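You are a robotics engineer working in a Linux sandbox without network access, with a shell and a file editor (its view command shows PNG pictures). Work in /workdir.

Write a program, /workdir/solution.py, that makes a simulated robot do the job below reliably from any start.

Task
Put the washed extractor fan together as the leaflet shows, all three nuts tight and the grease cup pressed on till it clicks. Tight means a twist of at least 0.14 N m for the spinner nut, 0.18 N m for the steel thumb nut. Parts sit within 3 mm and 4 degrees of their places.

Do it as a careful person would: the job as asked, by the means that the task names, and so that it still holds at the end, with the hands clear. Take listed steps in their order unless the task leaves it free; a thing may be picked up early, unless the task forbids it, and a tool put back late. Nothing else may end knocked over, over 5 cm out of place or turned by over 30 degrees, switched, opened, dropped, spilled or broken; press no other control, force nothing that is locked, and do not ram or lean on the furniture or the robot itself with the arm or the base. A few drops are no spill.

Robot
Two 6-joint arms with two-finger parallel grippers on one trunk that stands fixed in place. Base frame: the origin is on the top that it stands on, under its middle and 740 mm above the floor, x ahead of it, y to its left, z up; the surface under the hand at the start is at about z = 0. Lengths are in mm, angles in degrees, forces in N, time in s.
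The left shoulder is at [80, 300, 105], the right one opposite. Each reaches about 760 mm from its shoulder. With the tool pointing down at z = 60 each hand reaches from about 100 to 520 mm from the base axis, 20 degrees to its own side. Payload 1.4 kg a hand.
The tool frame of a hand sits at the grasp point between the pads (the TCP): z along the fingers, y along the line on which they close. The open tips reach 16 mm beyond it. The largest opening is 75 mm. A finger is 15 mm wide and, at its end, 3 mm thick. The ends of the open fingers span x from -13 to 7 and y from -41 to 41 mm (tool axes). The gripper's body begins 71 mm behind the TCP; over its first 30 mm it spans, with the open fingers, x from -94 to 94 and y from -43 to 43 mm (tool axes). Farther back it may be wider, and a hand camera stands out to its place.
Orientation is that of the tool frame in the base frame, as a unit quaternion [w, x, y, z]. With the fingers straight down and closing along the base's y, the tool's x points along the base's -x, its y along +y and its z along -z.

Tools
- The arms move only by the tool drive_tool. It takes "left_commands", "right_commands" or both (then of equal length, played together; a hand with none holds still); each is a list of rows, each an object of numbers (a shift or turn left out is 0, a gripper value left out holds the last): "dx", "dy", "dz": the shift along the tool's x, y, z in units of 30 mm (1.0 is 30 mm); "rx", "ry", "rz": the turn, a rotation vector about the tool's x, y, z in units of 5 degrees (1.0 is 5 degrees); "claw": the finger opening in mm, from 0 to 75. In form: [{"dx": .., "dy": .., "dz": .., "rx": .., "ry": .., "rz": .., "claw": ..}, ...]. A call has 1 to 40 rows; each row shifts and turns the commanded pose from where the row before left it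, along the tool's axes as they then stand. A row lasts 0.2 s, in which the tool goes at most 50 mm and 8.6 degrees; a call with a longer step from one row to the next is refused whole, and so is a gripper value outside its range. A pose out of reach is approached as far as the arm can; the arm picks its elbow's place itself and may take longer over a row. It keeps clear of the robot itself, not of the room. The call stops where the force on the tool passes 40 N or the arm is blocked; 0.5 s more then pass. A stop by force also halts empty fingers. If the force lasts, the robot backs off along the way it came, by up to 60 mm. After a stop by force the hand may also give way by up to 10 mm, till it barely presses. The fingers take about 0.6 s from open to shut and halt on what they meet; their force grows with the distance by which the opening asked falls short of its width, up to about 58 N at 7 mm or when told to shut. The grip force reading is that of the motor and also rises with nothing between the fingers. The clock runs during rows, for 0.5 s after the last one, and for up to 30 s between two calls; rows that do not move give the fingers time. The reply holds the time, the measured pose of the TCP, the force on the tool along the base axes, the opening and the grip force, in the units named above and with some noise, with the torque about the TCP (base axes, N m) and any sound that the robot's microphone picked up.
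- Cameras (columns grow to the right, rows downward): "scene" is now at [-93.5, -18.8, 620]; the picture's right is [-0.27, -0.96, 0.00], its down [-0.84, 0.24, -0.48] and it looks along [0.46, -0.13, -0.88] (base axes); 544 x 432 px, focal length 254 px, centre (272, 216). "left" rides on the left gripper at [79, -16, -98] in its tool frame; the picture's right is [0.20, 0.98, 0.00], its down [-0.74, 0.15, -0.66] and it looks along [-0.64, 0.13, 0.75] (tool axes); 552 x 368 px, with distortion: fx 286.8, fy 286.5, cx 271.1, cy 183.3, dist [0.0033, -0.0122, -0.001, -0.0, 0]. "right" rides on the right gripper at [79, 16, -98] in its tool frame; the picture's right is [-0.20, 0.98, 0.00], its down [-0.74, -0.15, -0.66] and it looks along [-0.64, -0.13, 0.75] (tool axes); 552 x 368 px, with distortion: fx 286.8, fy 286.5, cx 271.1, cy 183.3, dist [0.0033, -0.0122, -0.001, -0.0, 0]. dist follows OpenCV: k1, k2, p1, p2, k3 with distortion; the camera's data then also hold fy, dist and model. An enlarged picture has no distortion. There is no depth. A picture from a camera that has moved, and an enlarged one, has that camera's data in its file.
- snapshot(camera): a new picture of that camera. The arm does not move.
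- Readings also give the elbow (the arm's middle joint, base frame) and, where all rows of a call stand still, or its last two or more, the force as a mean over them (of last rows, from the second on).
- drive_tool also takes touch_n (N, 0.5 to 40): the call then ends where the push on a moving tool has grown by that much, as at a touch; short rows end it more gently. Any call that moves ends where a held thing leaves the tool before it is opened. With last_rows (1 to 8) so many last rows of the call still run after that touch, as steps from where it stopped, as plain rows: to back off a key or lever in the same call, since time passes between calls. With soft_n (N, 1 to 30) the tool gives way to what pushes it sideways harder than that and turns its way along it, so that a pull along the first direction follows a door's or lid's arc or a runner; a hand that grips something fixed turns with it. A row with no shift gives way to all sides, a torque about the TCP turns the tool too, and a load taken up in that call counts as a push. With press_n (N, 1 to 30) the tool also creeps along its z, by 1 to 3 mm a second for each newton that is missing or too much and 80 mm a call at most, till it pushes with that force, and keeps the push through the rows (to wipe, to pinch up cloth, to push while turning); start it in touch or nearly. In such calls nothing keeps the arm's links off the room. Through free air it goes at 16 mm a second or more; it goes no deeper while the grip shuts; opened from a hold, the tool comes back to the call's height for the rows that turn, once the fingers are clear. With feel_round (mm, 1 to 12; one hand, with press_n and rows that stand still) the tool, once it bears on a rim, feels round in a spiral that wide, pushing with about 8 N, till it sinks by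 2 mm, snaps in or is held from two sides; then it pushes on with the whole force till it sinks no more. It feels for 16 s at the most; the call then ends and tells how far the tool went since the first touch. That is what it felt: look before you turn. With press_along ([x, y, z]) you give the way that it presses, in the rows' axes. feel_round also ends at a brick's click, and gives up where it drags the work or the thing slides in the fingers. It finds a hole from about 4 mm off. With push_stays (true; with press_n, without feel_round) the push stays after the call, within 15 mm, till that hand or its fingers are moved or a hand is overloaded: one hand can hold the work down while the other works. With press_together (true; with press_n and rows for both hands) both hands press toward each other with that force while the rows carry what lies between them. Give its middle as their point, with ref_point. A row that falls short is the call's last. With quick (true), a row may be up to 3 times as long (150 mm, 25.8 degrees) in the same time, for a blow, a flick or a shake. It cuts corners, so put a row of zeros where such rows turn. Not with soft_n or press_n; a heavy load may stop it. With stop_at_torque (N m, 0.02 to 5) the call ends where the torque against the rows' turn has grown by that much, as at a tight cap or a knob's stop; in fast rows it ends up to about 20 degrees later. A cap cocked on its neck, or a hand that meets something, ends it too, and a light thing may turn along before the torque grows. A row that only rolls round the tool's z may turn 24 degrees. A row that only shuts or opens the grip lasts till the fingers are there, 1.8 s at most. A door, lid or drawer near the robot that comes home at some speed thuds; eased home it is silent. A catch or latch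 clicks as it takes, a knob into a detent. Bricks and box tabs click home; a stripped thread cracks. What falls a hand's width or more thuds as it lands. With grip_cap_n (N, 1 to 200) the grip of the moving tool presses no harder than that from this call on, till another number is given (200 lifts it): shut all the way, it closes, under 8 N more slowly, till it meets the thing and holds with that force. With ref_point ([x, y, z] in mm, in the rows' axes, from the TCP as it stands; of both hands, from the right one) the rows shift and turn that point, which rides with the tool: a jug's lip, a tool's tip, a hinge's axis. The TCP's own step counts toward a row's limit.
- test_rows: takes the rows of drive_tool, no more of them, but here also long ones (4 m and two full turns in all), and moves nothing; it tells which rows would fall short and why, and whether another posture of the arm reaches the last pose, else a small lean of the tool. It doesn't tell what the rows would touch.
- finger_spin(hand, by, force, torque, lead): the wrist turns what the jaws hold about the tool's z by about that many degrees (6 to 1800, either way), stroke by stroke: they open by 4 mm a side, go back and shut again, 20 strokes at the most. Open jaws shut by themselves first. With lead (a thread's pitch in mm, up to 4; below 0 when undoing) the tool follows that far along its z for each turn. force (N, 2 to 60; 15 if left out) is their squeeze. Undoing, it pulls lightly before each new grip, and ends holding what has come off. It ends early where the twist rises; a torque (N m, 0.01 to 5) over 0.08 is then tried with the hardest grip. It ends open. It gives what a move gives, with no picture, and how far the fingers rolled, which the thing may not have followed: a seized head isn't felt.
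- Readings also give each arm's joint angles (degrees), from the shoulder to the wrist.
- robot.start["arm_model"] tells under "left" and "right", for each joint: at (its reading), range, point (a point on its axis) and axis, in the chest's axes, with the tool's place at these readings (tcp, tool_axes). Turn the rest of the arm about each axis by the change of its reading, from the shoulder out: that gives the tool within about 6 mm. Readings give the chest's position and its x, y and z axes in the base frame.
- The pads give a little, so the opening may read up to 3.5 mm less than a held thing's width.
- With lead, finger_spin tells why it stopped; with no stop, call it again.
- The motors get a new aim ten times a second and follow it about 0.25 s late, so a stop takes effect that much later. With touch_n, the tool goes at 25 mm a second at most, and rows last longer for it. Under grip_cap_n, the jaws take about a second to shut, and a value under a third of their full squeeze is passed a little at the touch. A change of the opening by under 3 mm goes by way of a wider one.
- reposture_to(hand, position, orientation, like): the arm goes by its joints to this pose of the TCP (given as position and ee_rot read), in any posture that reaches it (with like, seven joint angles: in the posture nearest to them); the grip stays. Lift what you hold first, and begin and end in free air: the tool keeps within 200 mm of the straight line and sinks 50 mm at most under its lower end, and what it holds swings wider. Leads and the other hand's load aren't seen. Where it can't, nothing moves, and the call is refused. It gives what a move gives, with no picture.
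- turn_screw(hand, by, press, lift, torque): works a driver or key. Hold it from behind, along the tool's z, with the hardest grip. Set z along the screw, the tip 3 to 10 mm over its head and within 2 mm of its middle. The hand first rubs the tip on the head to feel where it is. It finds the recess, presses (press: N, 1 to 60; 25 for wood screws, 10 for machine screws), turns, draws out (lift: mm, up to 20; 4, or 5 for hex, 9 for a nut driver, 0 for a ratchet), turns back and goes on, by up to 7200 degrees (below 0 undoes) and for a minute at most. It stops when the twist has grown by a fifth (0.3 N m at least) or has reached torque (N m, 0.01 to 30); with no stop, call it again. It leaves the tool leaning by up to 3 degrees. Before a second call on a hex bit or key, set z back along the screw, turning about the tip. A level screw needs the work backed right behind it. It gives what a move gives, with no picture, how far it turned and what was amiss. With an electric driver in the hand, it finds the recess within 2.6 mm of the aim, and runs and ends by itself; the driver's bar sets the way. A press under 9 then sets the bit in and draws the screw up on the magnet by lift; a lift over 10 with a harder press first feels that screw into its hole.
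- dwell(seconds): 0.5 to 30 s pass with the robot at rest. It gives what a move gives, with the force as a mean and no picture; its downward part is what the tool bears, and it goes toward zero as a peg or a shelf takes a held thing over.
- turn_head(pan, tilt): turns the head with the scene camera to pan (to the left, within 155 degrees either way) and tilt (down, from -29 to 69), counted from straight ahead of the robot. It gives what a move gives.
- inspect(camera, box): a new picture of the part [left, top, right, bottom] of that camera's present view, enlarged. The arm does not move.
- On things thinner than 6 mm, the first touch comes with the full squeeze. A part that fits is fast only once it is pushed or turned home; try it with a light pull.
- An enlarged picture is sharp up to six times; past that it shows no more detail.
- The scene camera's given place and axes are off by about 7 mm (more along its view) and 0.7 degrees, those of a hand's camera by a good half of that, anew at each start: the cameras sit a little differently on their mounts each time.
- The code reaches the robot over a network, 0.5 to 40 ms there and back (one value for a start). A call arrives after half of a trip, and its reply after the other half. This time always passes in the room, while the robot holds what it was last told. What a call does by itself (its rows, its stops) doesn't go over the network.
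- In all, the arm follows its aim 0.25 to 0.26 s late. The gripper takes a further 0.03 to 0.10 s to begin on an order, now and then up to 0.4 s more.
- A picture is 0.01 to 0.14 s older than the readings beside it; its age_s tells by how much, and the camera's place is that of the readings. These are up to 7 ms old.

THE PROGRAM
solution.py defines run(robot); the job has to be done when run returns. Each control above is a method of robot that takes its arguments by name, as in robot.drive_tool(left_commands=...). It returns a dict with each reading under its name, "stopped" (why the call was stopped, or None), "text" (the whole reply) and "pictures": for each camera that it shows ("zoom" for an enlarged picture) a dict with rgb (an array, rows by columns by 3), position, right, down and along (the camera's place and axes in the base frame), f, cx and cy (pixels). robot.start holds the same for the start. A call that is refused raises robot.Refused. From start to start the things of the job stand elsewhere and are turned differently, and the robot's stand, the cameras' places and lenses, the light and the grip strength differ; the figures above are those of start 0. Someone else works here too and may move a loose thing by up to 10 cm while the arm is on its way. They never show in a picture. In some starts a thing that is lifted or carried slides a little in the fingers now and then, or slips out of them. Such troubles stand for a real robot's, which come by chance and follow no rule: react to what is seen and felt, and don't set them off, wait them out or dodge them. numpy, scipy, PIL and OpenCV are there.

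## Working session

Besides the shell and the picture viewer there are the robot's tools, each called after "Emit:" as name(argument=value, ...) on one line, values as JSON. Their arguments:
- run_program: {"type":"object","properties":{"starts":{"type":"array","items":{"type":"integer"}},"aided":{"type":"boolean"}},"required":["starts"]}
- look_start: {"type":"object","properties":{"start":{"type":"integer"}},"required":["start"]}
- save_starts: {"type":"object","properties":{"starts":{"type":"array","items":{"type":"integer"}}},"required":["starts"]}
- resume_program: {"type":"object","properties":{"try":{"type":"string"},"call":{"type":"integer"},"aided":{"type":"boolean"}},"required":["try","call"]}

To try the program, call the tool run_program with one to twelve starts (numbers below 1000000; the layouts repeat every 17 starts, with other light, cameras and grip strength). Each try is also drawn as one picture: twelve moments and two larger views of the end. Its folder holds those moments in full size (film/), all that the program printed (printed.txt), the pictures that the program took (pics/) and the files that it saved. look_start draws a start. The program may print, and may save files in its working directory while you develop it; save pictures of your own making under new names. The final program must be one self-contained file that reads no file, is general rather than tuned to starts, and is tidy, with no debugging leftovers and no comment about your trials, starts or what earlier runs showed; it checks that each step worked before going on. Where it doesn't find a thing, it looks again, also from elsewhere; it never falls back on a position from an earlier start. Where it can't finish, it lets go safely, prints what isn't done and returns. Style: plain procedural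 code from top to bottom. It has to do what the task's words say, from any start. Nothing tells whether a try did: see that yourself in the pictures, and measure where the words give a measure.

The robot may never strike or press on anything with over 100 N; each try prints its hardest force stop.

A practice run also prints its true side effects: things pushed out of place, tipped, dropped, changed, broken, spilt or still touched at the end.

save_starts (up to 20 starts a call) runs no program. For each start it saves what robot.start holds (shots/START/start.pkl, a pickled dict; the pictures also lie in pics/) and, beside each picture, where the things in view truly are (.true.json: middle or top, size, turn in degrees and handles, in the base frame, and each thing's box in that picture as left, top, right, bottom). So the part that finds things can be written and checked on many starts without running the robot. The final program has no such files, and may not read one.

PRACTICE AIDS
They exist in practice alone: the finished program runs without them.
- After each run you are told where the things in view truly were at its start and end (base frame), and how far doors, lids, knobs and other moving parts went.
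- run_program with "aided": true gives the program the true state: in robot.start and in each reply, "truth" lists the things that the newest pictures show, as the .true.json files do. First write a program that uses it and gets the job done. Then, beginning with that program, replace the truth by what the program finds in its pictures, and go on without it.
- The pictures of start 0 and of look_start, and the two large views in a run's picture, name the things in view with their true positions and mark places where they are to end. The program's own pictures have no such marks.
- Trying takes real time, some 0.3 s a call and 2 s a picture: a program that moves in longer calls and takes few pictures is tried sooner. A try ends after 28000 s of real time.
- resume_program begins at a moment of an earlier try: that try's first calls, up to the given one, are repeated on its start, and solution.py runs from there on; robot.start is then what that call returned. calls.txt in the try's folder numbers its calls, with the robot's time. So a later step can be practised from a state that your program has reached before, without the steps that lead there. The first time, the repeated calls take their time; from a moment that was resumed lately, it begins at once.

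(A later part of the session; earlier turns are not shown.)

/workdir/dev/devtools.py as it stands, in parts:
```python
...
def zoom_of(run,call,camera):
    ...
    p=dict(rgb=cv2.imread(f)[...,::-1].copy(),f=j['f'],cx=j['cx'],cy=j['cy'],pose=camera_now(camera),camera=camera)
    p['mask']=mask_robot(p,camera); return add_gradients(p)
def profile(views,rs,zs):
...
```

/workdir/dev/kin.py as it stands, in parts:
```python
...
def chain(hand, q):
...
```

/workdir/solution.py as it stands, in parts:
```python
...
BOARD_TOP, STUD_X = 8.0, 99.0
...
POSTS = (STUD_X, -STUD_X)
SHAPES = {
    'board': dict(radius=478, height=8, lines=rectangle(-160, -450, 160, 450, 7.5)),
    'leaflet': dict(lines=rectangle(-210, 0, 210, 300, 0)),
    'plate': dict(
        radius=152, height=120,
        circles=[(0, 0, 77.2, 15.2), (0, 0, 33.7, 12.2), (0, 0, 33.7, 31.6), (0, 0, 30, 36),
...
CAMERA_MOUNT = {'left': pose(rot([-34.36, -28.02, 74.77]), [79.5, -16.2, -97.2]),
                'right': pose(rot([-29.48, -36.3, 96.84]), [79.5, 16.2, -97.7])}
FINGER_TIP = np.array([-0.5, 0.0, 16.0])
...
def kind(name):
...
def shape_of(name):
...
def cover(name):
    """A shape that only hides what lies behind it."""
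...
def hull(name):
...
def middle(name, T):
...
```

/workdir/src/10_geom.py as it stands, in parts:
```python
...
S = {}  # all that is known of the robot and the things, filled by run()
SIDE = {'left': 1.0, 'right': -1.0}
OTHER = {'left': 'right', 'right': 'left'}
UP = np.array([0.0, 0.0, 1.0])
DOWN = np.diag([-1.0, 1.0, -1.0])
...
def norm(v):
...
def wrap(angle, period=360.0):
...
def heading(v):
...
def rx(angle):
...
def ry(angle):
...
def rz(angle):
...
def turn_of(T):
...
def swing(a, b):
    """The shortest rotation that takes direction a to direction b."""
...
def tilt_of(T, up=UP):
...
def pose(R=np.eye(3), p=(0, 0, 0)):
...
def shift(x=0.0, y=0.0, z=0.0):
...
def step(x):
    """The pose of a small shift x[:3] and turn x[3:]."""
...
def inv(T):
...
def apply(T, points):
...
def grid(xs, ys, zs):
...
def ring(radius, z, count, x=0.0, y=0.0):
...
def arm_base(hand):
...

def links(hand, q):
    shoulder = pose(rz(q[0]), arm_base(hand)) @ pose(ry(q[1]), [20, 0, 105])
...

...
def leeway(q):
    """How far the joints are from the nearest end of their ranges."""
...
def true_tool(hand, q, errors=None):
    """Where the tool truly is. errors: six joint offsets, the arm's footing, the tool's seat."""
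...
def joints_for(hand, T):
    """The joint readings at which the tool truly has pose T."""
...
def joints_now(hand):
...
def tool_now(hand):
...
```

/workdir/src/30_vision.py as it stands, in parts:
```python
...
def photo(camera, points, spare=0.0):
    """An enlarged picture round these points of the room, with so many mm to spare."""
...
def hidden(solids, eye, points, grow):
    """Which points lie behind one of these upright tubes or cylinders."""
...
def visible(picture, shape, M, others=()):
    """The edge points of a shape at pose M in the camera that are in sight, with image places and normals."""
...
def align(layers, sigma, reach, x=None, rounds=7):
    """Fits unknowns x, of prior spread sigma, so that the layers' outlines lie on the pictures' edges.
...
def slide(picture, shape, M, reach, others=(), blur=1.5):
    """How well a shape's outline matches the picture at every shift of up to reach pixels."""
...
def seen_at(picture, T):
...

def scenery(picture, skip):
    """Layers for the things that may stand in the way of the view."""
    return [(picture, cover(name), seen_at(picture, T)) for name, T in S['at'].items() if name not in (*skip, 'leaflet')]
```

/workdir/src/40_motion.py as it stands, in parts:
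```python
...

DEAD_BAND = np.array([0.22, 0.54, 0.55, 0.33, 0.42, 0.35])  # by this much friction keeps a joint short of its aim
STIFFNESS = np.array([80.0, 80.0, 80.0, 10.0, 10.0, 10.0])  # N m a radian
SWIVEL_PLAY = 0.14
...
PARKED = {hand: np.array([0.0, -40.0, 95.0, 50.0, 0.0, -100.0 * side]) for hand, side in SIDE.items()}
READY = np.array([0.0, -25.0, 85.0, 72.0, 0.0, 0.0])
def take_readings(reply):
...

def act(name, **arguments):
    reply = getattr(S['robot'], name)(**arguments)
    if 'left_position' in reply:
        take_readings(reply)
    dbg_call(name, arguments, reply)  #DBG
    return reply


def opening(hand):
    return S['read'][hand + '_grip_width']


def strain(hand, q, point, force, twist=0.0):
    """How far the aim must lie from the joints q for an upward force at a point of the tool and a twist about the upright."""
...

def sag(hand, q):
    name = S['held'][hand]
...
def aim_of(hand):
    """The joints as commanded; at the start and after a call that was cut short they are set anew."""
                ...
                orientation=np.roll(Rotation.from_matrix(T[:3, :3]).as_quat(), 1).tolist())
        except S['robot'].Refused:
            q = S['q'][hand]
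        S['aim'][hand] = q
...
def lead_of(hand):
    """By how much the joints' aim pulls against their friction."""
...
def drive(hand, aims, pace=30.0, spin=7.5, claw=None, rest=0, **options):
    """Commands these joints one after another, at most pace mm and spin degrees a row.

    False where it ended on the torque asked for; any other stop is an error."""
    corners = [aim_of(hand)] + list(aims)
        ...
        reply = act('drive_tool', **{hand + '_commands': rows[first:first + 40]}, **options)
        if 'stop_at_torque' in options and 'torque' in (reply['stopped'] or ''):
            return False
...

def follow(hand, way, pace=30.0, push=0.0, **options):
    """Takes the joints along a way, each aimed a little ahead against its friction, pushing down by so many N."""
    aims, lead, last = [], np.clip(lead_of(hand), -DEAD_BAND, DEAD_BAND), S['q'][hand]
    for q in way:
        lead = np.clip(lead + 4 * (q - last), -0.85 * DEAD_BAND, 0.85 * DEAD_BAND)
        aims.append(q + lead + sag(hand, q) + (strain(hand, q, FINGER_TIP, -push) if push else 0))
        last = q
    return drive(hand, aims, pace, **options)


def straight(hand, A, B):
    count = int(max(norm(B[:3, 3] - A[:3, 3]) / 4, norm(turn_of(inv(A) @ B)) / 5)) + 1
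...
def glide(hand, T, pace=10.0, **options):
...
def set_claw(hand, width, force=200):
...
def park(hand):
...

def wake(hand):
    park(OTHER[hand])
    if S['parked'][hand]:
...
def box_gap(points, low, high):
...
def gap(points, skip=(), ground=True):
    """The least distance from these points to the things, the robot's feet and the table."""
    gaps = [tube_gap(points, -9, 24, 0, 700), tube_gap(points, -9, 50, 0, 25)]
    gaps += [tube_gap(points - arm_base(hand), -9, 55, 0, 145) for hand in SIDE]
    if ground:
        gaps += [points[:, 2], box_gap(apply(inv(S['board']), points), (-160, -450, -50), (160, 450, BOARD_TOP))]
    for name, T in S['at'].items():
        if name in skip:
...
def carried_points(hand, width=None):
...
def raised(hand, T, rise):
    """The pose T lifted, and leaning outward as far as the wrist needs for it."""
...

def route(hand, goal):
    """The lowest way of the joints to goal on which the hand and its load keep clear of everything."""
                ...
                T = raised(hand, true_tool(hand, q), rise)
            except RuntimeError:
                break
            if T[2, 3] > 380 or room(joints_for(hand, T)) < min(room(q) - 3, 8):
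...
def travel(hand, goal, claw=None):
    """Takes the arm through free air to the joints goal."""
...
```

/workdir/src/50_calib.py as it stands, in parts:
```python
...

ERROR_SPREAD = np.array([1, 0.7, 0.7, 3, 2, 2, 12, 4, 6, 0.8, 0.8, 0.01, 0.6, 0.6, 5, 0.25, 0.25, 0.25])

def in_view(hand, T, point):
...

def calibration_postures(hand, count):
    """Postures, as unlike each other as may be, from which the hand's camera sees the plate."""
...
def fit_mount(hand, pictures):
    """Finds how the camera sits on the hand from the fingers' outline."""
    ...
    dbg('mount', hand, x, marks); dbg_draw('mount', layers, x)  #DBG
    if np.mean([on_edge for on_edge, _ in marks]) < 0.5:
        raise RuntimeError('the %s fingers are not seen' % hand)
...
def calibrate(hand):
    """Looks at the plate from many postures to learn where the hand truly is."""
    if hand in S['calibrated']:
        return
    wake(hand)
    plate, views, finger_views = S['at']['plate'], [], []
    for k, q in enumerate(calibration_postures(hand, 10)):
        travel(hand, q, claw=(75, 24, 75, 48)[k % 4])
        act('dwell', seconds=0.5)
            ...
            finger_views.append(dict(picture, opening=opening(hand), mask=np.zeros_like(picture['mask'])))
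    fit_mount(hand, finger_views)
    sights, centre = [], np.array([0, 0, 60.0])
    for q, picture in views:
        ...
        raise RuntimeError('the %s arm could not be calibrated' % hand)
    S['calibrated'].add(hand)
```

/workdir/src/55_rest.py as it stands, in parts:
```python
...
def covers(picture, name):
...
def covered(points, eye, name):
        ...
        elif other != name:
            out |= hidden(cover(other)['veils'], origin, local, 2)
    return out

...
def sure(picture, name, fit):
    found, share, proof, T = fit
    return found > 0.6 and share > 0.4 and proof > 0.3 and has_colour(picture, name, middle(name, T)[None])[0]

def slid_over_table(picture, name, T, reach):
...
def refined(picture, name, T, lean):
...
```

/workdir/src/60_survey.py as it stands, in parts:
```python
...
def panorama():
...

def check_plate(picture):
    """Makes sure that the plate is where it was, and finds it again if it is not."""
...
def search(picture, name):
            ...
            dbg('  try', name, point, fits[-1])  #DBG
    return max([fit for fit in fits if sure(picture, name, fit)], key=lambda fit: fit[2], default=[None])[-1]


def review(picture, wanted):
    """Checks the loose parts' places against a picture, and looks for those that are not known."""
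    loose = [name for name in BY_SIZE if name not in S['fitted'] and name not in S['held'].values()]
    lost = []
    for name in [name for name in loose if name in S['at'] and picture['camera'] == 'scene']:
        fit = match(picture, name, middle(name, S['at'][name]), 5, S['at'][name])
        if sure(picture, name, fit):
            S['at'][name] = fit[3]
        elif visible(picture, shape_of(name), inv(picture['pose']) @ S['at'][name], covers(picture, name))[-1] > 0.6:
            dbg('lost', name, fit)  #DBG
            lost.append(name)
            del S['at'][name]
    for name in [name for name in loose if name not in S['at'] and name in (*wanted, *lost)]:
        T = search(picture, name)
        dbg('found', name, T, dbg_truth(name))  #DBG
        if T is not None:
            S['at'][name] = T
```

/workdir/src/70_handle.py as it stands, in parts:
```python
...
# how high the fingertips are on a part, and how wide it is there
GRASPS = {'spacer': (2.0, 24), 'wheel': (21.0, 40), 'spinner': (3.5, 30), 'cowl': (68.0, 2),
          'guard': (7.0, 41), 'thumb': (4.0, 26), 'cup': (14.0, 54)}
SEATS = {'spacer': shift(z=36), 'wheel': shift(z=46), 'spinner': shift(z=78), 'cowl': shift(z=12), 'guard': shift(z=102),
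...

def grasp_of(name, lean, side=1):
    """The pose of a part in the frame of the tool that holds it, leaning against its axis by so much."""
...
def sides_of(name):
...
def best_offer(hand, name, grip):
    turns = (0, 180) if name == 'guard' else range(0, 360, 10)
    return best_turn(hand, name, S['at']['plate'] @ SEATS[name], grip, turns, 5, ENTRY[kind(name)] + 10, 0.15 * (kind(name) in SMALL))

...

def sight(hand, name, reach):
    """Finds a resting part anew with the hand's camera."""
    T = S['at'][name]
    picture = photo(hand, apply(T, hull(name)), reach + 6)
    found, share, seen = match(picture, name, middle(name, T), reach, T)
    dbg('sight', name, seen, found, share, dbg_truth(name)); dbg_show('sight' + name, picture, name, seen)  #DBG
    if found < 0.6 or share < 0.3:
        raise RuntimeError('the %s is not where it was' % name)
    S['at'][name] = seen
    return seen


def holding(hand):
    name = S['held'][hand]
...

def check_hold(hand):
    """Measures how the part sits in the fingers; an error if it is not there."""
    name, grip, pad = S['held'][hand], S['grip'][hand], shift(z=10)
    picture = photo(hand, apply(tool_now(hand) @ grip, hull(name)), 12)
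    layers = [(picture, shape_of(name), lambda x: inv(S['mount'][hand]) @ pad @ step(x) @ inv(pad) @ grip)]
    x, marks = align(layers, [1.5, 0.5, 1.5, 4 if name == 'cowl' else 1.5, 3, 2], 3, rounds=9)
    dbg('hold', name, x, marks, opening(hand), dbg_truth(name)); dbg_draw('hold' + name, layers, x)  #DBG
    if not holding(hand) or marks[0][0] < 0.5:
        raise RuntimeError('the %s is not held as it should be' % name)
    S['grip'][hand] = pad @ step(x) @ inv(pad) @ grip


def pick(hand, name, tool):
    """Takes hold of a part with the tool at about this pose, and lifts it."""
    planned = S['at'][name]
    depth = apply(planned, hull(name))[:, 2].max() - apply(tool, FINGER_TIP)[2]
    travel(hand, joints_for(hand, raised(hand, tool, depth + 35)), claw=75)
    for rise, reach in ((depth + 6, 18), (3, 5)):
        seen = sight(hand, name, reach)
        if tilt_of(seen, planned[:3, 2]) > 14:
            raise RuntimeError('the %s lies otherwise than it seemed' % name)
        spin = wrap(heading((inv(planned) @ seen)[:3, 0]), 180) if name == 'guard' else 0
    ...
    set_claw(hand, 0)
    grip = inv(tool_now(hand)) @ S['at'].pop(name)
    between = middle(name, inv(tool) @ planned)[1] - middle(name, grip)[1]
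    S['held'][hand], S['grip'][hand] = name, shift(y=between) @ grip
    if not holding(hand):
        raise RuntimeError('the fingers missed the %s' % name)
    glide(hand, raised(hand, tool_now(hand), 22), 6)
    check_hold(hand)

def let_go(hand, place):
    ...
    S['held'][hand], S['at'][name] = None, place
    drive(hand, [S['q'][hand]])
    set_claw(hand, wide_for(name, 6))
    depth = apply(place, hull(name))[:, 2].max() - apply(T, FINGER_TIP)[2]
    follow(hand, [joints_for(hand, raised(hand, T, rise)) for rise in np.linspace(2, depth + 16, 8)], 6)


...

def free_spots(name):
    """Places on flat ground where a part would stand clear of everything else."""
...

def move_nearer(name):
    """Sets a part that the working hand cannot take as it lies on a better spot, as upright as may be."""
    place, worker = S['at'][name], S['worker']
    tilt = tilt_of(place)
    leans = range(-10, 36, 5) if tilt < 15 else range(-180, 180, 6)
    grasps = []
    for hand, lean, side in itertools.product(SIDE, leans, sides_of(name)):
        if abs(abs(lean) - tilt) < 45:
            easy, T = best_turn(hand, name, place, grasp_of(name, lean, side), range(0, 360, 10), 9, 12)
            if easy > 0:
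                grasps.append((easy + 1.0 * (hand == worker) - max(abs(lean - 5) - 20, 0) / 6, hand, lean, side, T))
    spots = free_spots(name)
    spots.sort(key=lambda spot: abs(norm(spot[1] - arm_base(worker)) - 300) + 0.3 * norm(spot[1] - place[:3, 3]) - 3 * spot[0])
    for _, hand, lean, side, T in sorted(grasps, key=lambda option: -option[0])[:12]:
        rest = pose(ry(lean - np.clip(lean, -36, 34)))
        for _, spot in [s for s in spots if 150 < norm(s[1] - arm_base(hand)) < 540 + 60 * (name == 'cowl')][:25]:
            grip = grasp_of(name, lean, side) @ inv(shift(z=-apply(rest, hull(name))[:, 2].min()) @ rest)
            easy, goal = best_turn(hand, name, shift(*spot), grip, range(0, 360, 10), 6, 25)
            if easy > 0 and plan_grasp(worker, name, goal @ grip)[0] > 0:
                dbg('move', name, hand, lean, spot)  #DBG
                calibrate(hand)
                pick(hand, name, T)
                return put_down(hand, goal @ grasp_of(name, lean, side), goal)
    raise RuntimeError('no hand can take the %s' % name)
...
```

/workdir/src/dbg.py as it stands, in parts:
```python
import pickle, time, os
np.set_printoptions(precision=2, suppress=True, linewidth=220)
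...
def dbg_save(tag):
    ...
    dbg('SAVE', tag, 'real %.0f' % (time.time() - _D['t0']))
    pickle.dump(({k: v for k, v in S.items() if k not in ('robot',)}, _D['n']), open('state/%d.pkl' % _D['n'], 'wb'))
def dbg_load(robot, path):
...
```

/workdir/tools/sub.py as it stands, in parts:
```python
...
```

```bash
cd /workdir/src; cp -r /workdir/src /workdir/dev/src_bak1; PYTHONPATH=../tools python3 - <<'E'
from sub import *
# ---- motion
sub('40_motion.py',"DEAD_BAND = np.array([0.22, 0.54, 0.55, 0.33, 0.42, 0.35])  # by this much friction keeps a joint short of its aim\n","")
sub('40_motion.py',"READY = ","STRETCHED = {hand: np.array([0.0, 15.0, 45.0, 45.0, 0.0, -100.0 * side]) for hand, side in SIDE.items()}\nREADY = ")
setf('40_motion.py','act','''
def act(name, **arguments):
    try:
        reply = getattr(S['robot'], name)(**arguments)
    except S['robot'].Refused as refusal:
        raise RuntimeError('%s was refused: %s' % (name, refusal))
    if 'left_position' in reply:
        take_readings(reply)
    if 'click' in reply['text'] and 'cup' in S['held'].values():
        S['clicked'] = True
    dbg_call(name, arguments, reply)  #DBG
    return reply
''')
sub('40_motion.py',"        except S['robot'].Refused:\n            q = S['q'][hand]","        except RuntimeError:\n            q = S['q'][hand]")
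sub('40_motion.py','def sag(','''def dead_band(hand):
    """By how much friction keeps each joint short of its aim."""
    reach = norm((S['read'][hand + '_position'] - arm_base(hand))[:2])
    return np.array([0.25, 0.11 + reach / 740, 0.45, 0.4, 0.36, 0.33])


def sag(''')
sub('40_motion.py','''    False where it ended on the torque asked for; any other stop is an error."""''','''    False where turning a nut was cut short; any other stop is an error."""''')
sub('40_motion.py',"""        if 'stop_at_torque' in options and 'torque' in (reply['stopped'] or ''):""","""        if 'stop_at_torque' in options and any(word in (reply['stopped'] or '') for word in ('torque', 'held thing')):""")
setf('40_motion.py','follow','''
def follow(hand, way, pace=30.0, push=0.0, **options):
    """Takes the joints along a way, each aimed a little ahead against its friction, pushing down by so many N."""
    band = dead_band(hand)
    aims, lead, last = [], np.clip(lead_of(hand), -band, band), S['q'][hand]
    for q in way:
        lead = np.clip(lead + 4 * (q - last), -0.85 * band, 0.85 * band)
        aims.append(q + lead + sag(hand, q) + (strain(hand, q, FINGER_TIP, -push) if push else 0))
        last = q
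    return drive(hand, aims, pace, **options)
''')
setf('40_motion.py','settle','''
def lean_on(hand, lead, **options):
    """Aims the joints so far from where they are."""
    aim_of(hand)
    drive(hand, [S['q'][hand] + sag(hand, S['q'][hand]) + lead], **options)


def settle(hand, T, points=(FINGER_TIP,), within=0.6, tries=12):
    """Corrects the aim till these points of the tool are where pose T has them.

    The last bit is left to the shoulder, for the height, and to the wrist, which have the finest steps."""
    where = lambda pose_: apply(pose_, points) * [1, 1, 0.4]
    for count in range(tries):
        q, now = joints_now(hand), tool_now(hand)
        miss, askew = where(T) - where(now), norm(turn_of(inv(now) @ T)) > 1.0 + 0.08 * count
        if norm(miss).max() < within * (1 + count / 20) and not askew:
            break
        lack = joints_for(hand, T) - q
        if askew or norm(miss).max() > 3.5:
            lack *= abs(lack) > 0.12
        else:
            J = np.stack([(where(true_tool(hand, q + e)) - where(now)).ravel() for e in np.diag([0, 1, 0, 1, 1, 1])], 1)
            lack = np.linalg.solve(J.T @ J + 0.3 * np.eye(6), J.T @ miss.ravel())
            lack *= abs(lack) * abs(J).max(0) > 0.35 * within
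        way, lead = np.sign(lack), lead_of(hand)
        lean_on(hand, np.clip(np.where(way, way * np.maximum(way * lead, 0.6 * dead_band(hand)) + 0.85 * lack, 0.3 * lead), -3, 3))
    dbg('   settle', count, miss.ravel() / np.tile([1, 1, 0.4], len(points)))  #DBG


def dip(hand, depth):
    """Lowers the hand by the shoulder alone, which at the studs' height moves it straight down."""
    reach = norm((S['read'][hand + '_position'] - arm_base(hand))[:2]) - 20
    lean_on(hand, np.eye(6)[1] * (dead_band(hand) + np.degrees(depth / reach)), pace=2.5)
''')
sub('40_motion.py',"""    if ground:
        gaps += [points[:, 2], box_gap(apply(inv(S['board']), points), (-160, -450, -50), (160, 450, BOARD_TOP))]
""","""    on_board = apply(inv(S['board']), points)
    gaps.append(-box_gap(on_board, (-600, -700, -900), (380, 690, 900)))
    if ground:
        gaps += [points[:, 2], box_gap(on_board, (-160, -450, -50), (160, 450, BOARD_TOP))]
""")
sub('40_motion.py',"the robot's feet and the table.","the robot's feet, the table and the bounds of the work place.")
sub('40_motion.py',"""def wake(hand):
    park(OTHER[hand])""","""def wake(hand):
    park(OTHER[hand])""")
sub('40_motion.py',"def route(",'''def lift(hand, rise, pace=6.0):
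    T = tool_now(hand)
    follow(hand, [joints_for(hand, raised(hand, T, z)) for z in np.linspace(0, rise, int(rise / 5) + 2)[1:]], pace)


def route(''')
# ---- calibration
sub('50_calib.py',"12, 4, 6,","12, 10, 6,")
setf('50_calib.py','calibration_postures','''
def view_postures(hand, target, count):
    """Postures, as unlike each other as may be, from which the hand's camera sees a point."""
    chance, points, found = S['chance'], carried_points(hand, 75), []
    for _ in range(6000):
        swivel = heading(target - arm_base(hand)) + chance.uniform(-50, 50)
        place = arm_base(hand) + rz(swivel) @ [chance.uniform(170, 430), 0, chance.uniform(150, 240)]
        T = pose(rz(swivel) @ ry(-chance.uniform(0, 28)) @ rx(chance.uniform(-15, 15)) @ rz(chance.uniform(-100, 100)) @ DOWN, place)
        over_board = abs(apply(inv(S['board']), place)[1]) < 450 and place[0] > 130
        if over_board and in_view(hand, T, target) and leeway(joints_for(hand, T)) > 3 and gap(apply(T, points)) > 40:
            found.append(joints_for(hand, T))
            if len(found) == 8 * count:
                break
    unlike = lambda a, b: norm((a - b) / [15, 12, 15, 10, 10, 45])
    chosen = found[:1]
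    while len(chosen) < min(count, len(found)):
        chosen.append(max(found, key=lambda q: min(unlike(q, c) for c in chosen)))
    return sorted(chosen, key=lambda q: q[5])
''')
sub('50_calib.py',"[on_edge for on_edge, _ in marks]","[mark[0] for mark in marks]")
sub('50_calib.py',"""    if hand in S['calibrated']:
        return
    wake(hand)
    plate, views, finger_views = S['at']['plate'], [], []
    for k, q in enumerate(calibration_postures(hand, 10)):
""","""    survey()
    plate, views, finger_views = S['at']['plate'], [], []
    for k, q in enumerate(view_postures(hand, apply(plate, 40 * UP), 10)):
""")
sub('50_calib.py',"""    fit_mount(hand, finger_views)
""","""    if len(views) < 4 or plate_has_moved():
        raise RuntimeError('the %s hand got no steady view of the plate' % hand)
    fit_mount(hand, finger_views)
""")
sub('50_calib.py',"S['calibrated'].add(hand)","S['hands'].append(hand)")
# ---- rest / survey
sub('55_rest.py',"""            out |= hidden(cover(other)['veils'], origin, local, 2)
""","""            label = [(x, -90, -9, 10, 12, 22) for x in range(-40, 41, 10)] * (other == 'plate')
            out |= hidden(cover(other)['veils'] + label, origin, local, 2)
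""")
sub('55_rest.py',"proof > 0.3 and","proof > max(0.4 * share, 0.25) and")
setf('60_survey.py','check_plate','''
def plate_fit(picture, plate, spread):
    """The marks and the pose of the plate, with what is fitted on it, within about so many mm of a pose."""
    at = lambda x: inv(picture['pose']) @ plate @ step(x)
    layers = [(picture, SHAPES['plate'], at)] + scenery(picture, ['plate'] + S['fitted'])
    layers += [(picture, cover(name), lambda x, name=name: at(x) @ SEATS[name]) for name in S['fitted']]
    x, marks = align(layers, spread * np.array([1, 1, 0.02, 0.1, 0.1, 0.5]), spread, rounds=8)
    return *marks[0], plate @ step(x)


def plate_has_moved(whole=None):
    """Checks the plate's place and follows it if it has moved; with a view of the whole table, however far."""
    old = S['at']['plate']
    picture = whole or photo('scene', apply(old, hull('plate')), 20)
    still, best = plate_fit(picture, old, 0.02), plate_fit(picture, old, 5)
    if whole and max(still[0], best[0]) < 0.7:
        best = max(best, plate_fit(picture, find_plate(picture), 8), key=lambda fit: fit[2])
    moved = best[0] > 0.6 and best[2] > 1.15 * max(still[2], 0) + 40
    (moved or still[0] < 0.65) and dbg('plate', moved, still[:3], best[:3], inv(old) @ best[3], dbg_truth('plate'))  #DBG
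    if moved:
        new = best[3] @ pose(rz(180 * ((inv(old) @ best[3])[0, 0] < 0)))
        for name in ['plate'] + S['fitted']:
            S['at'][name] = new @ inv(old) @ S['at'][name]
    elif still[0] < 0.45 and still[1] > 0.1:
        raise RuntimeError('the plate is not where it was')
    return moved
''')
sub('60_survey.py',"key=lambda fit: fit[2], default=[None])[-1]","key=lambda fit: fit[2] - 0.2 * doubts(fit[3]), default=[None])[-1]")
sub('60_survey.py',"    return max([fit for fit in fits if sure","    doubts = lambda T: sum(norm(T[:3, 3] - point) < 15 for point in S['not there'])\n    return max([fit for fit in fits if sure")
setf('60_survey.py','review','''
def review(picture, wanted):
    """Checks the loose parts' places against a picture, and looks for the wanted ones and those that have gone."""
    loose = [name for name in BY_SIZE if name not in S['fitted'] and name not in S['held'].values()]
    gone = []
    for name in [name for name in loose if name in S['at'] and picture['camera'] == 'scene']:
        fit = refined(picture, name, slid_over_table(picture, name, S['at'][name], 8)[1], 2.5)
        if sure(picture, name, fit):
            S['at'][name] = fit[3]
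        elif visible(picture, shape_of(name), inv(picture['pose']) @ S['at'][name], covers(picture, name))[-1] > 0.6:
            dbg('gone', name, fit)  #DBG
            gone.append(name)
            del S['at'][name]
    for name in [name for name in loose if name not in S['at'] and name in (*wanted, *gone)]:
        T = search(picture, name)
        dbg('found', name, T, dbg_truth(name))  #DBG
        if T is not None:
            S['at'][name] = T
            S['hand view'].pop(name, None)


def other_views():
    """Pictures of what the parked arms hide and then, from the hands, of the whole work place."""
    try:
        for hand in SIDE:
            follow(hand, [STRETCHED[hand]], 40)
        picture = panorama()
    finally:
        for hand in SIDE:
            follow(hand, [PARKED[hand]], 40)
    yield picture
    targets = [*apply(S['at']['plate'], ring(130, 0, 4)), *(arm_base(hand) + [60, 90 * side, 0] for hand, side in SIDE.items()),
               *apply(S['board'], grid((-130, 130), (-450, -225, 0, 225, 450), (0,)))]
    for target in targets if S['hands'] else ():
        hand = nearest_hands(target)[0]
        for q in view_postures(hand, target, 2):
            travel(hand, q, claw=75)
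            yield photo(hand, target, 160)


def survey(*wanted):
    """Brings the places of the plate and the loose parts up to date, and looks from elsewhere for wanted ones that do not show."""
    for hand in SIDE:
        park(hand)
    picture = panorama()
    if 'plate' not in S['at']:
        find_board(picture)
        level(picture, find_plate(picture))
        find_leaflet(picture)
    plate_has_moved(picture)
    for picture in itertools.chain([picture], other_views()):
        review(picture, wanted)
        if all(name in S['at'] for name in wanted):
            break


def locate(name):
    """The pose of a loose part, after a close look at how it lies."""
    survey(name)
    if name not in S['at']:
        raise RuntimeError('the %s is not found' % name)
    T = S['at'][name]
    picture = S['scene view'][name] = photo('scene', apply(T, hull(name)), 20)
    fit = match(picture, name, middle(name, T), 6, T, S['hand view'].get(name))
    dbg('locate', name, fit, dbg_truth(name)); dbg_show('locate' + name, picture, name, fit[3])  #DBG
    if sure(picture, name, fit):
        S['at'][name] = fit[3]
    return S['at'][name]
''')
sub('10_geom.py','def links(','''def nearest_hands(point):
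    return sorted(S['hands'], key=lambda hand: norm(point - arm_base(hand)))


def links(''')
setf('30_vision.py','scenery','''
def scenery(picture, skip):
    """Layers for the things that may stand in the way of the view."""
    places = {**S['at'], **{name: tool_now(hand) @ S['grip'][hand] for hand, name in S['held'].items() if name}}
    return [(picture, cover(name), seen_at(picture, T)) for name, T in places.items() if name not in (*skip, 'leaflet')]
''')
# ---- handling
sub('70_handle.py',"'guard': (7.0, 41)","'guard': (7.0, 44)")
sub('70_handle.py',"'cowl': (68.0, 2)","'cowl': (68.0, 3)")
sub('70_handle.py',"LEANS = ","# how far over its seat it comes to rest by itself\nSTOP = {'spinner': 6.5, 'thumb': 7.0, 'cup': 6.0}\nLEANS = ")
setf('70_handle.py','sight','''
def sight(hand, name, reach):
    """Finds a resting part anew with the hand's camera."""
    T = S['at'][name]
    picture = photo(hand, apply(T, hull(name)), reach + 6)
    fit = match(picture, name, middle(name, T), reach, T, S['scene view'].get(name))
    dbg('sight', name, fit, dbg_truth(name)); dbg_show('sight' + name, picture, name, fit[3])  #DBG
    if fit[0] < 0.58 or fit[1] < 0.25:
        S['not there'].append(S['at'].pop(name)[:3, 3])
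        raise RuntimeError('the %s is not where it was' % name)
    S['at'][name], S['hand view'][name] = fit[3], picture
    return fit[3]
''')
setf('70_handle.py','holding','''
def grips(hand, name):
    """Whether the shut fingers stand as far apart as they do on this part."""
    return opening(hand) > 1 and abs(opening(hand) + 1.2 - GRASPS[kind(name)][1]) < 4
''')
setf('70_handle.py','check_hold','''
def check_hold(hand):
    """Measures how the part sits in the fingers, in which it may have slid or swung."""
    name, pad, eye = S['held'][hand], shift(z=10), inv(S['mount'][hand])
    if not grips(hand, name):
        raise RuntimeError('the %s has left the fingers' % name)
    shape, old = shape_of(name), S['grip'][hand]
    picture = photo(hand, apply(tool_now(hand) @ old, hull(name)), 14)
    moved = lambda x: pad @ step(x) @ inv(pad) @ old
    slips = [np.array([x, 0, z, 0, pitch, 0.0]) for x, z, pitch in grid(range(-9, 10, 3), range(-3, 13, 3), range(-24, 25, 4))]
    slips.sort(key=lambda x: -slide(picture, shape, eye @ moved(x), 0, blur=5).max())
    fits = []
    for slip in [np.zeros(6)] + slips[:3]:
        x, marks = align([(picture, shape, lambda x: eye @ moved(slip + x))], [2, 0.5, 2, 4 if name == 'cowl' else 1.5, 3, 2], 3, rounds=9)
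        fits.append((marks[0][2] * (1 if slip.any() else 1.15), marks[0][0], slip + x))
    _, found, slip = max(fits, key=lambda fit: fit[0])
    dbg('hold', name, slip, found, [f[0] for f in fits], opening(hand), dbg_truth(name)); dbg_show('hold' + name, picture, name, tool_now(hand) @ moved(slip))  #DBG
    if found < 0.5:
        raise RuntimeError('the %s is not held as it should be' % name)
    S['grip'][hand] = moved(slip)
''')
sub('70_handle.py',"""    grip = inv(tool_now(hand)) @ S['at'].pop(name)
""","""    if not grips(hand, name):
        raise RuntimeError('the fingers missed the %s' % name)
    grip = inv(tool_now(hand)) @ S['at'].pop(name)
    del S['hand view'][name]
""")
sub('70_handle.py',"""    if not holding(hand):
        raise RuntimeError('the fingers missed the %s' % name)
    glide(hand, raised(hand, tool_now(hand), 22), 6)
""","""    lift(hand, 22)
""")
sub('70_handle.py',"""    drive(hand, [S['q'][hand]])
    set_claw(hand, wide_for(name, 6))
    depth = apply(place, hull(name))[:, 2].max() - apply(T, FINGER_TIP)[2]
    follow(hand, [joints_for(hand, raised(hand, T, rise)) for rise in np.linspace(2, depth + 16, 8)], 6)
""","""    lean_on(hand, 0)
    set_claw(hand, wide_for(name, 6))
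    lift(hand, max(apply(place, hull(name))[:, 2].max() - apply(T, FINGER_TIP)[2], 0) + 16)
""")
setf('70_handle.py','free_spots','''
def room_for(name, points):
    plate = box_gap(apply(inv(S['at']['plate']), points), (-115, -100, -20), (115, 100, 20)).min()
    return min(gap(points + 5 * UP, skip=[name], ground=False), plate)


def free_spots(name, hand, near):
    """Places on flat ground in the hand's reach where a part would stand clear, the handiest first."""
    radius, spots = 85 if name == 'guard' else shape_of(name)['radius'], []
    rim = np.vstack([ring(r, 0, 20) for r in np.linspace(0, radius, 2 + int(radius / 25))])
    fitter = arm_base(nearest_hands(seat_of(name)[:3, 3])[0])
    for point in grid(np.arange(60, 500, 20), np.arange(-560, 561, 20), (0,)):
        beyond = abs(apply(inv(S['board']), point)[:2]) - [160, 450]
        point[2] = BOARD_TOP * (beyond[0] < 0)
        flat = beyond[1] < -25 and (beyond[0] < -25 or radius + 12 < beyond[0] < 110)
        if flat and 150 < norm(point - arm_base(hand)) < 540 + 60 * (name == 'cowl'):
            room = min(room_for(name, rim + point), 45)
            if room > 10:
                spots.append((abs(norm(point - fitter) - 300) + 0.3 * norm(point - near) - 3 * room, point))
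    return [point for _, point in sorted(spots, key=lambda spot: spot[0])]


def landings(hand, name, grip, spots):
    """Tool poses that set a part, so held, down on these spots as upright as the wrist can get it."""
    lean = np.degrees(np.arctan2(grip[0, 2], -grip[2, 2]))
    up = ry(-np.clip(lean, -34, 36)) @ -UP if abs(lean) > 36 else grip[:3, 2]
    low = (apply(grip, hull(name)) @ up).min()
    centre = middle(name, grip)
    sole = pose(swing(UP, up), centre + up * (low - centre @ up))
    for spot in spots:
        turns = [turn for turn in range(0, 360, 10) if name != 'guard'
                 or room_for(name, apply(pose(rz(turn), spot) @ inv(sole) @ grip, hull(name))) > 8]
        easy, tool = best_turn(hand, name, shift(*spot), sole, turns, 6, 25) if turns else (0, None)
        if easy > 0:
            yield tool
''')
setf('70_handle.py','move_nearer','''
def move_nearer(name):
    """Sets a part that cannot be fitted from where and how it lies on a better spot."""
    place, fitters = S['at'][name], nearest_hands(seat_of(name)[:3, 3])
    tilt = tilt_of(place)
    grasps = []
    for hand, lean, side in itertools.product(fitters, range(-10, 36, 5) if tilt < 15 else range(-180, 180, 6), sides_of(name)):
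        if abs(abs(lean) - tilt) < 45:
            easy, T = best_turn(hand, name, place, grasp_of(name, lean, side), range(0, 360, 10), 9, 12)
            if easy > 0:
                grasps.append((easy + 1.0 * (hand == fitters[0]) - max(abs(lean - 5) - 20, 0) / 6, hand, T))
    spots = {hand: free_spots(name, hand, place[:3, 3])[:60] for hand in fitters}
    for _, hand, T in sorted(grasps, key=lambda option: -option[0])[:12]:
        for tool in itertools.islice(landings(hand, name, inv(T) @ place, spots[hand]), 12):
            landed = tool @ inv(T) @ place
            if tilt_of(landed) > 15 or plan_grasp(fitters[0], name, landed)[0] > 0:
                dbg('move', name, hand, inv(T) @ place, landed)  #DBG
                pick(hand, name, T)
                return put_down(hand, sorted(spots[hand], key=lambda spot: norm(spot - middle(name, landed))))
    raise RuntimeError('no hand can take the %s' % name)
''')
setf('70_handle.py','put_down','''
def put_down(hand, spots):
    """Puts the held part down on the first of these spots that will do."""
    name = S['held'][hand]
    tool = next(landings(hand, name, S['grip'][hand], spots), None)
    if tool is None:
        raise RuntimeError('there is no place to put the %s down' % name)
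    travel(hand, joints_for(hand, raised(hand, tool, 22)))
    over = lower_till_it_rests(hand, tool, 9)
    dbg('put down', name, over, tool @ S['grip'][hand])  #DBG
    let_go(hand, tool @ S['grip'][hand])
''')
sub('70_handle.py','def grasp_of(','''def seat_of(name):
    return S['at']['plate'] @ SEATS[name]


def grasp_of(''')
sub('70_handle.py',"best_turn(hand, name, S['at']['plate'] @ SEATS[name], grip","best_turn(hand, name, seat_of(name), grip")
E
cat > 80_fit.py <<'E'
# ---------------------------------------------------------------- fitting the parts

NUTS = ('spinner', 'thumb')
PITCH = 1.0
TIGHT = 0.5  # N m, well over what the nuts must have, since the joints' friction shows in the reading


def on_seat(hand, name):
    """The pose of a part, held or not, in the frame of its seat."""
    return inv(seat_of(name)) @ (tool_now(hand) @ S['grip'][hand] if S['held'][hand] == name else S['at'][name])


def measure(hand, name, reach=3.0):
    """Fits the tool, and a part that is held over the plate or sits on it, to the views of two cameras."""
    if plate_has_moved():
        raise RuntimeError('the plate has moved')
    held, plate, tool, pad = S['held'][hand] == name, S['at']['plate'], tool_now(hand), shift(z=10)
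    part = seat_of(name) @ on_seat(hand, name)
    near = np.vstack([apply(part, hull(name)), apply(seat_of(name) @ shift(z=max(0, ENTRY[kind(name)] - 20)), hull(name))])
    pictures = [photo(hand, near, 12), photo(hand, apply(plate, hull('plate')), 10), photo('scene', near, 30)]
    tool_at = lambda x: tool @ step(x[:6])
    part_at = lambda x: tool_at(x) @ pad @ step(x[6:]) @ inv(tool @ pad) @ part if held else part @ step(x[6:])
    layers, others = [], []
    for p in pictures:
        eye = (lambda x: inv(S['scene'])) if p['camera'] == 'scene' else (lambda x: inv(tool_at(x) @ S['mount'][hand]))
        layers += [(p, shape_of(name), lambda x, eye=eye: eye(x) @ part_at(x)), (p, SHAPES['plate'], lambda x, eye=eye: eye(x) @ plate)]
        others += scenery(p, ['plate', name])
    spread = [1.5, 0.5, 1.5, 2, 3, 2] if held else [1.5, 1.5, 3, 2, 2, 2]
    x, marks = align(layers + others, [1.2, 1.2, 1.2, 0.25, 0.25, 0.25, *spread], reach, rounds=9)
    dbg('measure', name, x, [m[:2] for m in marks[:6]]); dbg_draw('measure' + name, layers + others, x)  #DBG
    if sum(found * share for found, share, _ in marks[0:6:2]) <= 0.5 * sum(share for _, share, _ in marks[0:6:2]):
        raise RuntimeError('the %s is not where it should be' % name)
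    S['errors'][hand][6:9] += apply(tool_at(x), FINGER_TIP) - apply(tool, FINGER_TIP)
    if held:
        S['grip'][hand] = inv(tool_now(hand)) @ part_at(x)
    else:
        S['at'][name] = part_at(x)
    dbg_state(hand, name)  #DBG


def offer(hand, name):
    """Brings the held part over its seat; gives the pose, in the plate's frame, in which it is to go on."""
    for _ in range(2):
        easy, tool = best_offer(hand, name, S['grip'][hand])
        if easy < 0:
            raise RuntimeError('the %s cannot be fitted as it is held' % name)
        before = S['grip'][hand]
        travel(hand, joints_for(hand, raised(hand, tool, ENTRY[kind(name)] + 24)))
        check_hold(hand)
        if norm(turn_of(inv(before) @ S['grip'][hand])) < 3:
            break
    return inv(S['at']['plate']) @ tool @ before


def put_on(hand, name):
    """Lines the held part up over its seat and lowers it as far as it goes by itself."""
    entry, stop, seat = ENTRY[kind(name)], STOP.get(kind(name), 0.0), offer(hand, name)
    over = lambda rise, x=0, y=0: S['at']['plate'] @ shift(x, y, rise) @ seat @ inv(S['grip'][hand])
    holes = lambda: apply(S['grip'][hand], [(x, 0, 0) for x in POSTS] if name == 'guard' else [(0, 0, 0)])
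    height = lambda: on_seat(hand, name)[2, 3]
    glide(hand, over(entry + 10), 6)
    measure(hand, name, 5)
    if name == 'cowl':
        settle(hand, over(entry + 8), holes(), 2)
        glide(hand, over(16), 5)
        entry = 5
    for x, y, _ in [(0, 0, 0), (0, 0, 0), *ring(1.3, 0, 5)]:
        glide(hand, over(entry + 5), 4)
        settle(hand, over(entry + 4), holes(), 1.2)
        measure(hand, name)
        settle(hand, over(entry + 2.2, x, y), holes(), 0.45)
        dbg_state(hand, name)  #DBG
        dip(hand, height() - max(entry - 5, stop))
        dbg_state(hand, name)  #DBG
        glide(hand, over(max(entry - 8, stop - 1)), 2)
        dbg_state(hand, name)  #DBG
        if height() < max(entry - 8, stop) + 3.5:
            lower_till_it_rests(hand, over(stop), 4)
            dbg_state(hand, name)  #DBG
            if height() < stop + 2:
                return
    raise RuntimeError('the %s does not go on' % name)


def nut_hold(name, grip, turn, rise):
    return seat_of(name) @ pose(rz(turn), (0, 0, rise)) @ inv(grip)


def widest_stroke(name, rise):
    """The hand and hold that can turn a nut farthest, and the turns at which that stroke begins and ends."""
    best = (0,)
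    for rank, hand in enumerate(nearest_hands(seat_of(name)[:3, 3])):
        for lean in range(0, 36, 5):
            grip = shift(z=1) @ grasp_of(name, lean)
            good = [ease(hand, nut_hold(name, grip, turn, 0), name, 6, rise) > 0 for turn in range(0, 360, 5)]
            for first in range(72):
                count = next((k for k in range(41) if not good[(first + k) % 72]), 41)
                if count > 6 and count * (1 - lean / 120) * 0.8 ** rank > best[0]:
                    best = (count * (1 - lean / 120) * 0.8 ** rank, hand, grip, 5 * (first + count - 1), 5 * first)
    if not best[0]:
        raise RuntimeError('there is no room to turn the %s' % name)
    return best[1:]


def twist_of(hand):
    return S['read'][hand + '_wrist_torque'][2]


def swing_round(hand, name, T, turn, rise=0.0, **options):
    """Carries the tool from pose T round a nut's axis."""
    seat = seat_of(name)
    way = [joints_for(hand, seat @ pose(rz(t * turn), (0, 0, t * rise)) @ inv(seat) @ T)
           for t in np.linspace(0, 1, int(abs(turn) / 5) + 2)[1:]]
    return follow(hand, way, **options)


def tighten(hand, name, room):
    """Turns the gripped nut on by small steps, feeling the twist; True once it bears the full twist and stands still."""
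    first, turn, slack = tool_now(hand), 0.0, 0
    while turn < room and slack < 5:
        before, borne = tool_now(hand), twist_of(hand) > TIGHT
        turn += float(np.clip((TIGHT + 0.15 - twist_of(hand)) / 0.16, 0.7, 3.5))
        ran = follow(hand, [joints_for(hand, seat_of(name) @ pose(rz(-turn)) @ inv(seat_of(name)) @ first)], rest=2, stop_at_torque=1.0)
        turned = -turn_of(tool_now(hand) @ inv(before))[2]
        dbg('   tighten', turn, turned, twist_of(hand), S['read'][hand + '_wrist_force'], opening(hand))  #DBG
        if not ran:
            break
        if borne and twist_of(hand) > TIGHT and turned < 0.8:
            return True
        slack = slack + 1 if twist_of(hand) < 0.1 else 0
    return False


def screw_down(name):
    """Turns a nut that sits on its thread down, stroke by stroke with a light grip, and tightens it."""
    hand, grip, start, end = widest_stroke(name, STOP[kind(name)] + 1)
    dbg('strokes', hand, start, end, tilt_of(grip, -UP))  #DBG
    half_way = (start + end) / 2
    turn_now = lambda: half_way + wrap(heading((inv(seat_of(name)) @ tool_now(hand) @ grip)[:3, 0]) - half_way)
    travel(hand, joints_for(hand, raised(hand, nut_hold(name, grip, half_way, 0), 34)), claw=wide_for(name, 8))
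    measure(hand, name, 5)
    rise = float(np.clip(on_seat(hand, name)[2, 3], 0, STOP[kind(name)] + 1))
    glide(hand, nut_hold(name, grip, half_way, rise), 5)
    stiff, drift = False, np.zeros(3)
    for stroke in range(int((rise / PITCH + 2) * 360 / (start - end)) + 3):
        goal = nut_hold(name, grip, start, rise)
        swing_back = [joints_for(hand, shift(*-drift * t) @ nut_hold(name, grip, turn_now() * (1 - t) + start * t, rise + 8 * t * (1 - t)))
                      for t in np.linspace(0, 1, 30)[1:]]
        follow(hand, swing_back, spin=16)
        drift = np.clip(drift + 0.6 * (apply(tool_now(hand), FINGER_TIP) - apply(goal, FINGER_TIP)), -4, 4)
        settle(hand, goal, within=1.2, tries=3)
        last_turn = stiff or rise < 0.2
        set_claw(hand, 0, 200 if last_turn else 15)
        if not grips(hand, name):
            raise RuntimeError('the fingers missed the %s' % name)
        tight = last_turn and tighten(hand, name, start - end)
        if not tight:
            if last_turn:
                set_claw(hand, 0, 15)
            before = turn_now()
            sink = min(PITCH * (before - end) / 360, rise)
            ran = swing_round(hand, name, tool_now(hand), end - before, -sink, spin=10, push=1.5 if stroke < 3 else 0.5, stop_at_torque=0.3)
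            stiff, rise = not ran or twist_of(hand) > 0.17, max(rise - PITCH * (before - turn_now()) / 360, 0)
        dbg('stroke', stroke, rise, turn_now(), stiff, apply(inv(nut_hold(name, grip, turn_now(), rise) @ grip) @ tool_now(hand) @ grip, [0, 0, 0]), S['read'][hand + '_wrist_force'], twist_of(hand), opening(hand), drift)  #DBG
        lean_on(hand, 0, stop_at_torque=5)
        set_claw(hand, wide_for(name, 7))
        if tight:
            S['at'][name] = seat_of(name)
            lift(hand, 28)
            return hand
    raise RuntimeError('the %s does not get tight' % name)


def press_home(hand):
    """Presses the held cup down, harder and harder, till it clicks."""
    for force in range(6, 37, 3):
        if S['clicked']:
            return
        lean_on(hand, strain(hand, S['q'][hand], middle('cup', S['grip'][hand]), -force), pace=4, rest=2)
        dbg('press', force); dbg_state(hand, 'cup')  #DBG
    if not S['clicked']:
        raise RuntimeError('the cup does not click')


def sits(hand, name, rise=0.0):
    """Whether a part is seen on its seat, or at most so far over it."""
    measure(hand, name, 5)
    T = on_seat(hand, name)
    return norm([T[0, 3], T[1, 3], max(T[2, 3] - rise, 0)]) < 2.5 and tilt_of(T) < 3.5 + rise / 2


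def fetch(name):
    """Gets a part into a hand that can fit it and gives that hand, or None if the part has slid into its place already."""
    for _ in range(6):
        place = locate(name)
        hands = nearest_hands(seat_of(name)[:3, 3])
        for hand in hands if tilt_of(place) < 15 else ():
            easy, tool = plan_grasp(hand, name, place)
            dbg('plan', name, hand, easy, tool)  #DBG
            if easy > 0:
                if name != 'cup' and norm(on_seat(hand, name)[:3, 3]) < 15:
                    travel(hand, joints_for(hand, raised(hand, tool, 45)), claw=75)
                    if sits(hand, name, STOP.get(kind(name), 0.0)):
                        return None
                pick(hand, name, tool)
                return hand
        move_nearer(name)
    raise RuntimeError('the %s cannot be brought within reach' % name)


def fit(name):
    """Puts a part in its place and makes it fast."""
    if name not in S['fitted']:
        hand = next((hand for hand in SIDE if S['held'][hand] == name), None) or fetch(name)
        dbg_save('fetched ' + name)  #DBG
        if hand:
            put_on(hand, name)
            dbg_save('on ' + name)  #DBG
            if name == 'cup':
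                press_home(hand)
            let_go(hand, tool_now(hand) @ S['grip'][hand])
            if not sits(hand, name, STOP[kind(name)] if kind(name) in NUTS else 0.0) and not S['clicked']:
                raise RuntimeError('the %s does not sit right' % name)
        S['fitted'].append(name)
        dbg_save('placed ' + name)  #DBG
    if kind(name) in NUTS and not sits(screw_down(name), name):
        raise RuntimeError('the %s is tight but not down' % name)
    dbg_save('done ' + name)  #DBG


E
cat > 90_run.py <<'E'
# ---------------------------------------------------------------- the whole job

ORDER = ('spacer', 'wheel', 'spinner', 'cowl', 'guard', 'thumb 1', 'thumb 2', 'cup')


def begin(robot):
    S.clear()
    S.update({'robot': robot, 'start': robot.start, 'chance': np.random.default_rng(0), 'hands': [],
              'q': {}, 'play': {}, 'aim': dict.fromkeys(SIDE), 'parked': dict.fromkeys(SIDE, False),
              'errors': {hand: np.zeros(18) for hand in SIDE}, 'mount': dict(CAMERA_MOUNT),
              'at': {}, 'held': dict.fromkeys(SIDE), 'grip': {}, 'fitted': [], 'clicked': False,
              'scene view': {}, 'hand view': {}, 'not there': []})
    take_readings(robot.start)


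def look_round():
    """Takes the arms out of the way and finds the board, the plate, the leaflet and the parts."""
    for hand in SIDE:
        if not S['parked'][hand]:
            lift(hand, 130, 25)
            follow(hand, [READY, PARKED[hand]], 40)
            S['parked'][hand] = True
    if 'plate' not in S['at']:
        act('turn_head', pan=float(S['chance'].uniform(-15, 15)) if 'scene' in S else 0.0, tilt=60)
        S.pop('scene', None)
    survey(*ORDER)


def back_off(hand, keep):
    """Gets a hand clear after a mishap. A part that is still well held is kept, or else put down."""
    name = S['held'][hand]
    if name and (not grips(hand, name) or S['clicked']):
        place = seat_of(name) @ on_seat(hand, name)
        if norm(on_seat(hand, name)[:2, 3]) < 8:
            S['at'][name] = seat_of(name) @ pose(rz(heading((inv(seat_of(name)) @ place)[:3, 0])), (0, 0, STOP.get(kind(name), 0)))
        S['fitted'] += [name] * S['clicked']
        name = S['held'][hand] = None
    lean_on(hand, 0, pace=8)
    if not name:
        set_claw(hand, max(opening(hand), 4) + 10)
        return lift(hand, 35)
    x, y, rise = on_seat(hand, name)[:3, 3]
    lift(hand, max(15, (ENTRY[kind(name)] + 24 - rise) * (np.hypot(x, y) < 25)))
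    if not keep:
        put_down(hand, free_spots(name, hand, tool_now(hand)[:3, 3]))


def recover(keep):
    for hand in SIDE:
        for _ in range(0 if S['parked'][hand] or 'plate' not in S['at'] else 3):
            try:
                back_off(hand, keep)
                break
            except RuntimeError as trouble:
                print('While backing off: %s.' % trouble)
                dbg('TROUBLE backing off', trouble)  #DBG


def persist(tries, action, *arguments):
    """Does a step, and again after each mishap; tells whether it came off."""
    for attempt in range(tries):
        try:
            action(*arguments)
            return True
        except (RuntimeError, ValueError) as trouble:
            print('Mishap: %s.' % trouble)
            dbg_trouble(trouble)  #DBG
            recover(keep=attempt % 2 == 0 and attempt < tries - 1)
    return False


def run(robot):
    begin(robot)
    to_do = list(ORDER)
    if persist(4, look_round):
        for hand in SIDE:
            persist(3, calibrate, hand)
        dbg_save('calibrated')  #DBG
        while to_do and S['hands'] and persist(10, fit, to_do[0]):
            print('Fitted: %s.' % to_do.pop(0))
        for hand in SIDE:
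            persist(3, park, hand)
    print('Not done: %s.' % ', '.join(to_do) if to_do else 'The fan is put together.')
E
cat >> dbg.py <<'E'
import traceback
def dbg_trouble(e):
    tb = traceback.extract_tb(e.__traceback__)
    dbg('TROUBLE', repr(e), ' > '.join('%s:%d' % (f.name, f.lineno) for f in tb[1:]))
    _D['troubles'] = _D.get('troubles', 0) + 1
    try:
        ims = [S['robot'].snapshot(camera=c)['pictures'][c]['rgb'][:368] for c in ['scene'] + [h for h in SIDE if not S['parked'][h]]]
        _D['n'] += len(ims)
        os.makedirs('dbg', exist_ok=True); cv2.imwrite('dbg/%04d_trouble.jpg' % _D['n'], np.hstack(ims)[..., ::-1])
    except Exception as x: dbg('no picture', x)
    dbg_save('trouble')
    if _D['troubles'] >= _D.get('max_troubles', 8): raise KeyError('too many troubles')
E
cat > x_full.py <<'E'
_run = run
def run(robot):
    try: _run(robot)
    except Exception:
        dbg('CRASH', traceback.format_exc()); print('CRASH')
    dbg('END real %.0f' % (time.time() - _D['t0']))
E
cat > x_short.py <<'E'
ORDER_ALL = ORDER
_fit = fit
def fit(name):
    if name == 'spinner': raise KeyError('stop here')
    _fit(name)
_D['max_troubles'] = 4
E
sed -i 's/^import pickle, time, os/\n\nimport pickle, time, os/' dbg.py
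sed -i "s/if k not in ('robot',)}/if k not in ('robot',)} | {'scene view': {}, 'hand view': {}}/" dbg.py
./build.sh x_short.py x_full.py; python3 -m pyflakes ../solution.py 2>/dev/null | head; sed -i 's/mask_robot(p,camera)/mask_robot(p)/' ../dev/devtools.py
cd ../dev; python3 - <<'E'
from devtools import *
for lean in (-60,-20,0,20,60,120):
    g=grasp_of('thumb 1',lean); l=np.degrees(np.arctan2(g[0,2],-g[2,2])); print(lean,l, g[:3,2], ry(-l)@-UP)
S.update(errors={h:np.zeros(18) for h in SIDE})
for h in SIDE: print([L[:3,3].round() for L in links(h,STRETCHED[h])], [L[:3,3].round() for L in links(h,PARKED[h])])
E
```

```text
1883 ../solution.py
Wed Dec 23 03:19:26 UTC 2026
-60 59.99999999999999 [ 0.87  0.   -0.5 ] [ 0.87  0.   -0.5 ]
-20 20.0 [ 0.34  0.   -0.94] [ 0.34  0.   -0.94]
0 0.0 [ 0.  0. -1.] [ 0.  0. -1.]
20 -20.0 [-0.34  0.   -0.94] [-0.34  0.   -0.94]
60 -59.99999999999999 [-0.87  0.   -0.5 ] [-0.87  0.   -0.5 ]
120 -119.99999999999999 [-0.87  0.    0.5 ] [-0.87  0.    0.5 ]
[array([ 80., 300., 105.]), array([148., 300., 360.]), array([331., 300., 534.]), array([402., 300., 515.]), array([565., 343., 480.])] [array([ 80., 300., 105.]), array([-90., 300., 307.]), array([ 77., 300., 497.]), array([148., 300., 478.]), array([311., 343., 442.])]
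[array([  80., -300.,  105.]), array([ 148., -300.,  360.]), array([ 331., -300.,  534.]), array([ 402., -300.,  515.]), array([ 565., -343.,  480.])] [array([  80., -300.,  105.]), array([ -90., -300.,  307.]), array([  77., -300.,  497.]), array([ 148., -300.,  478.]), array([ 311., -343.,  442.])]
```

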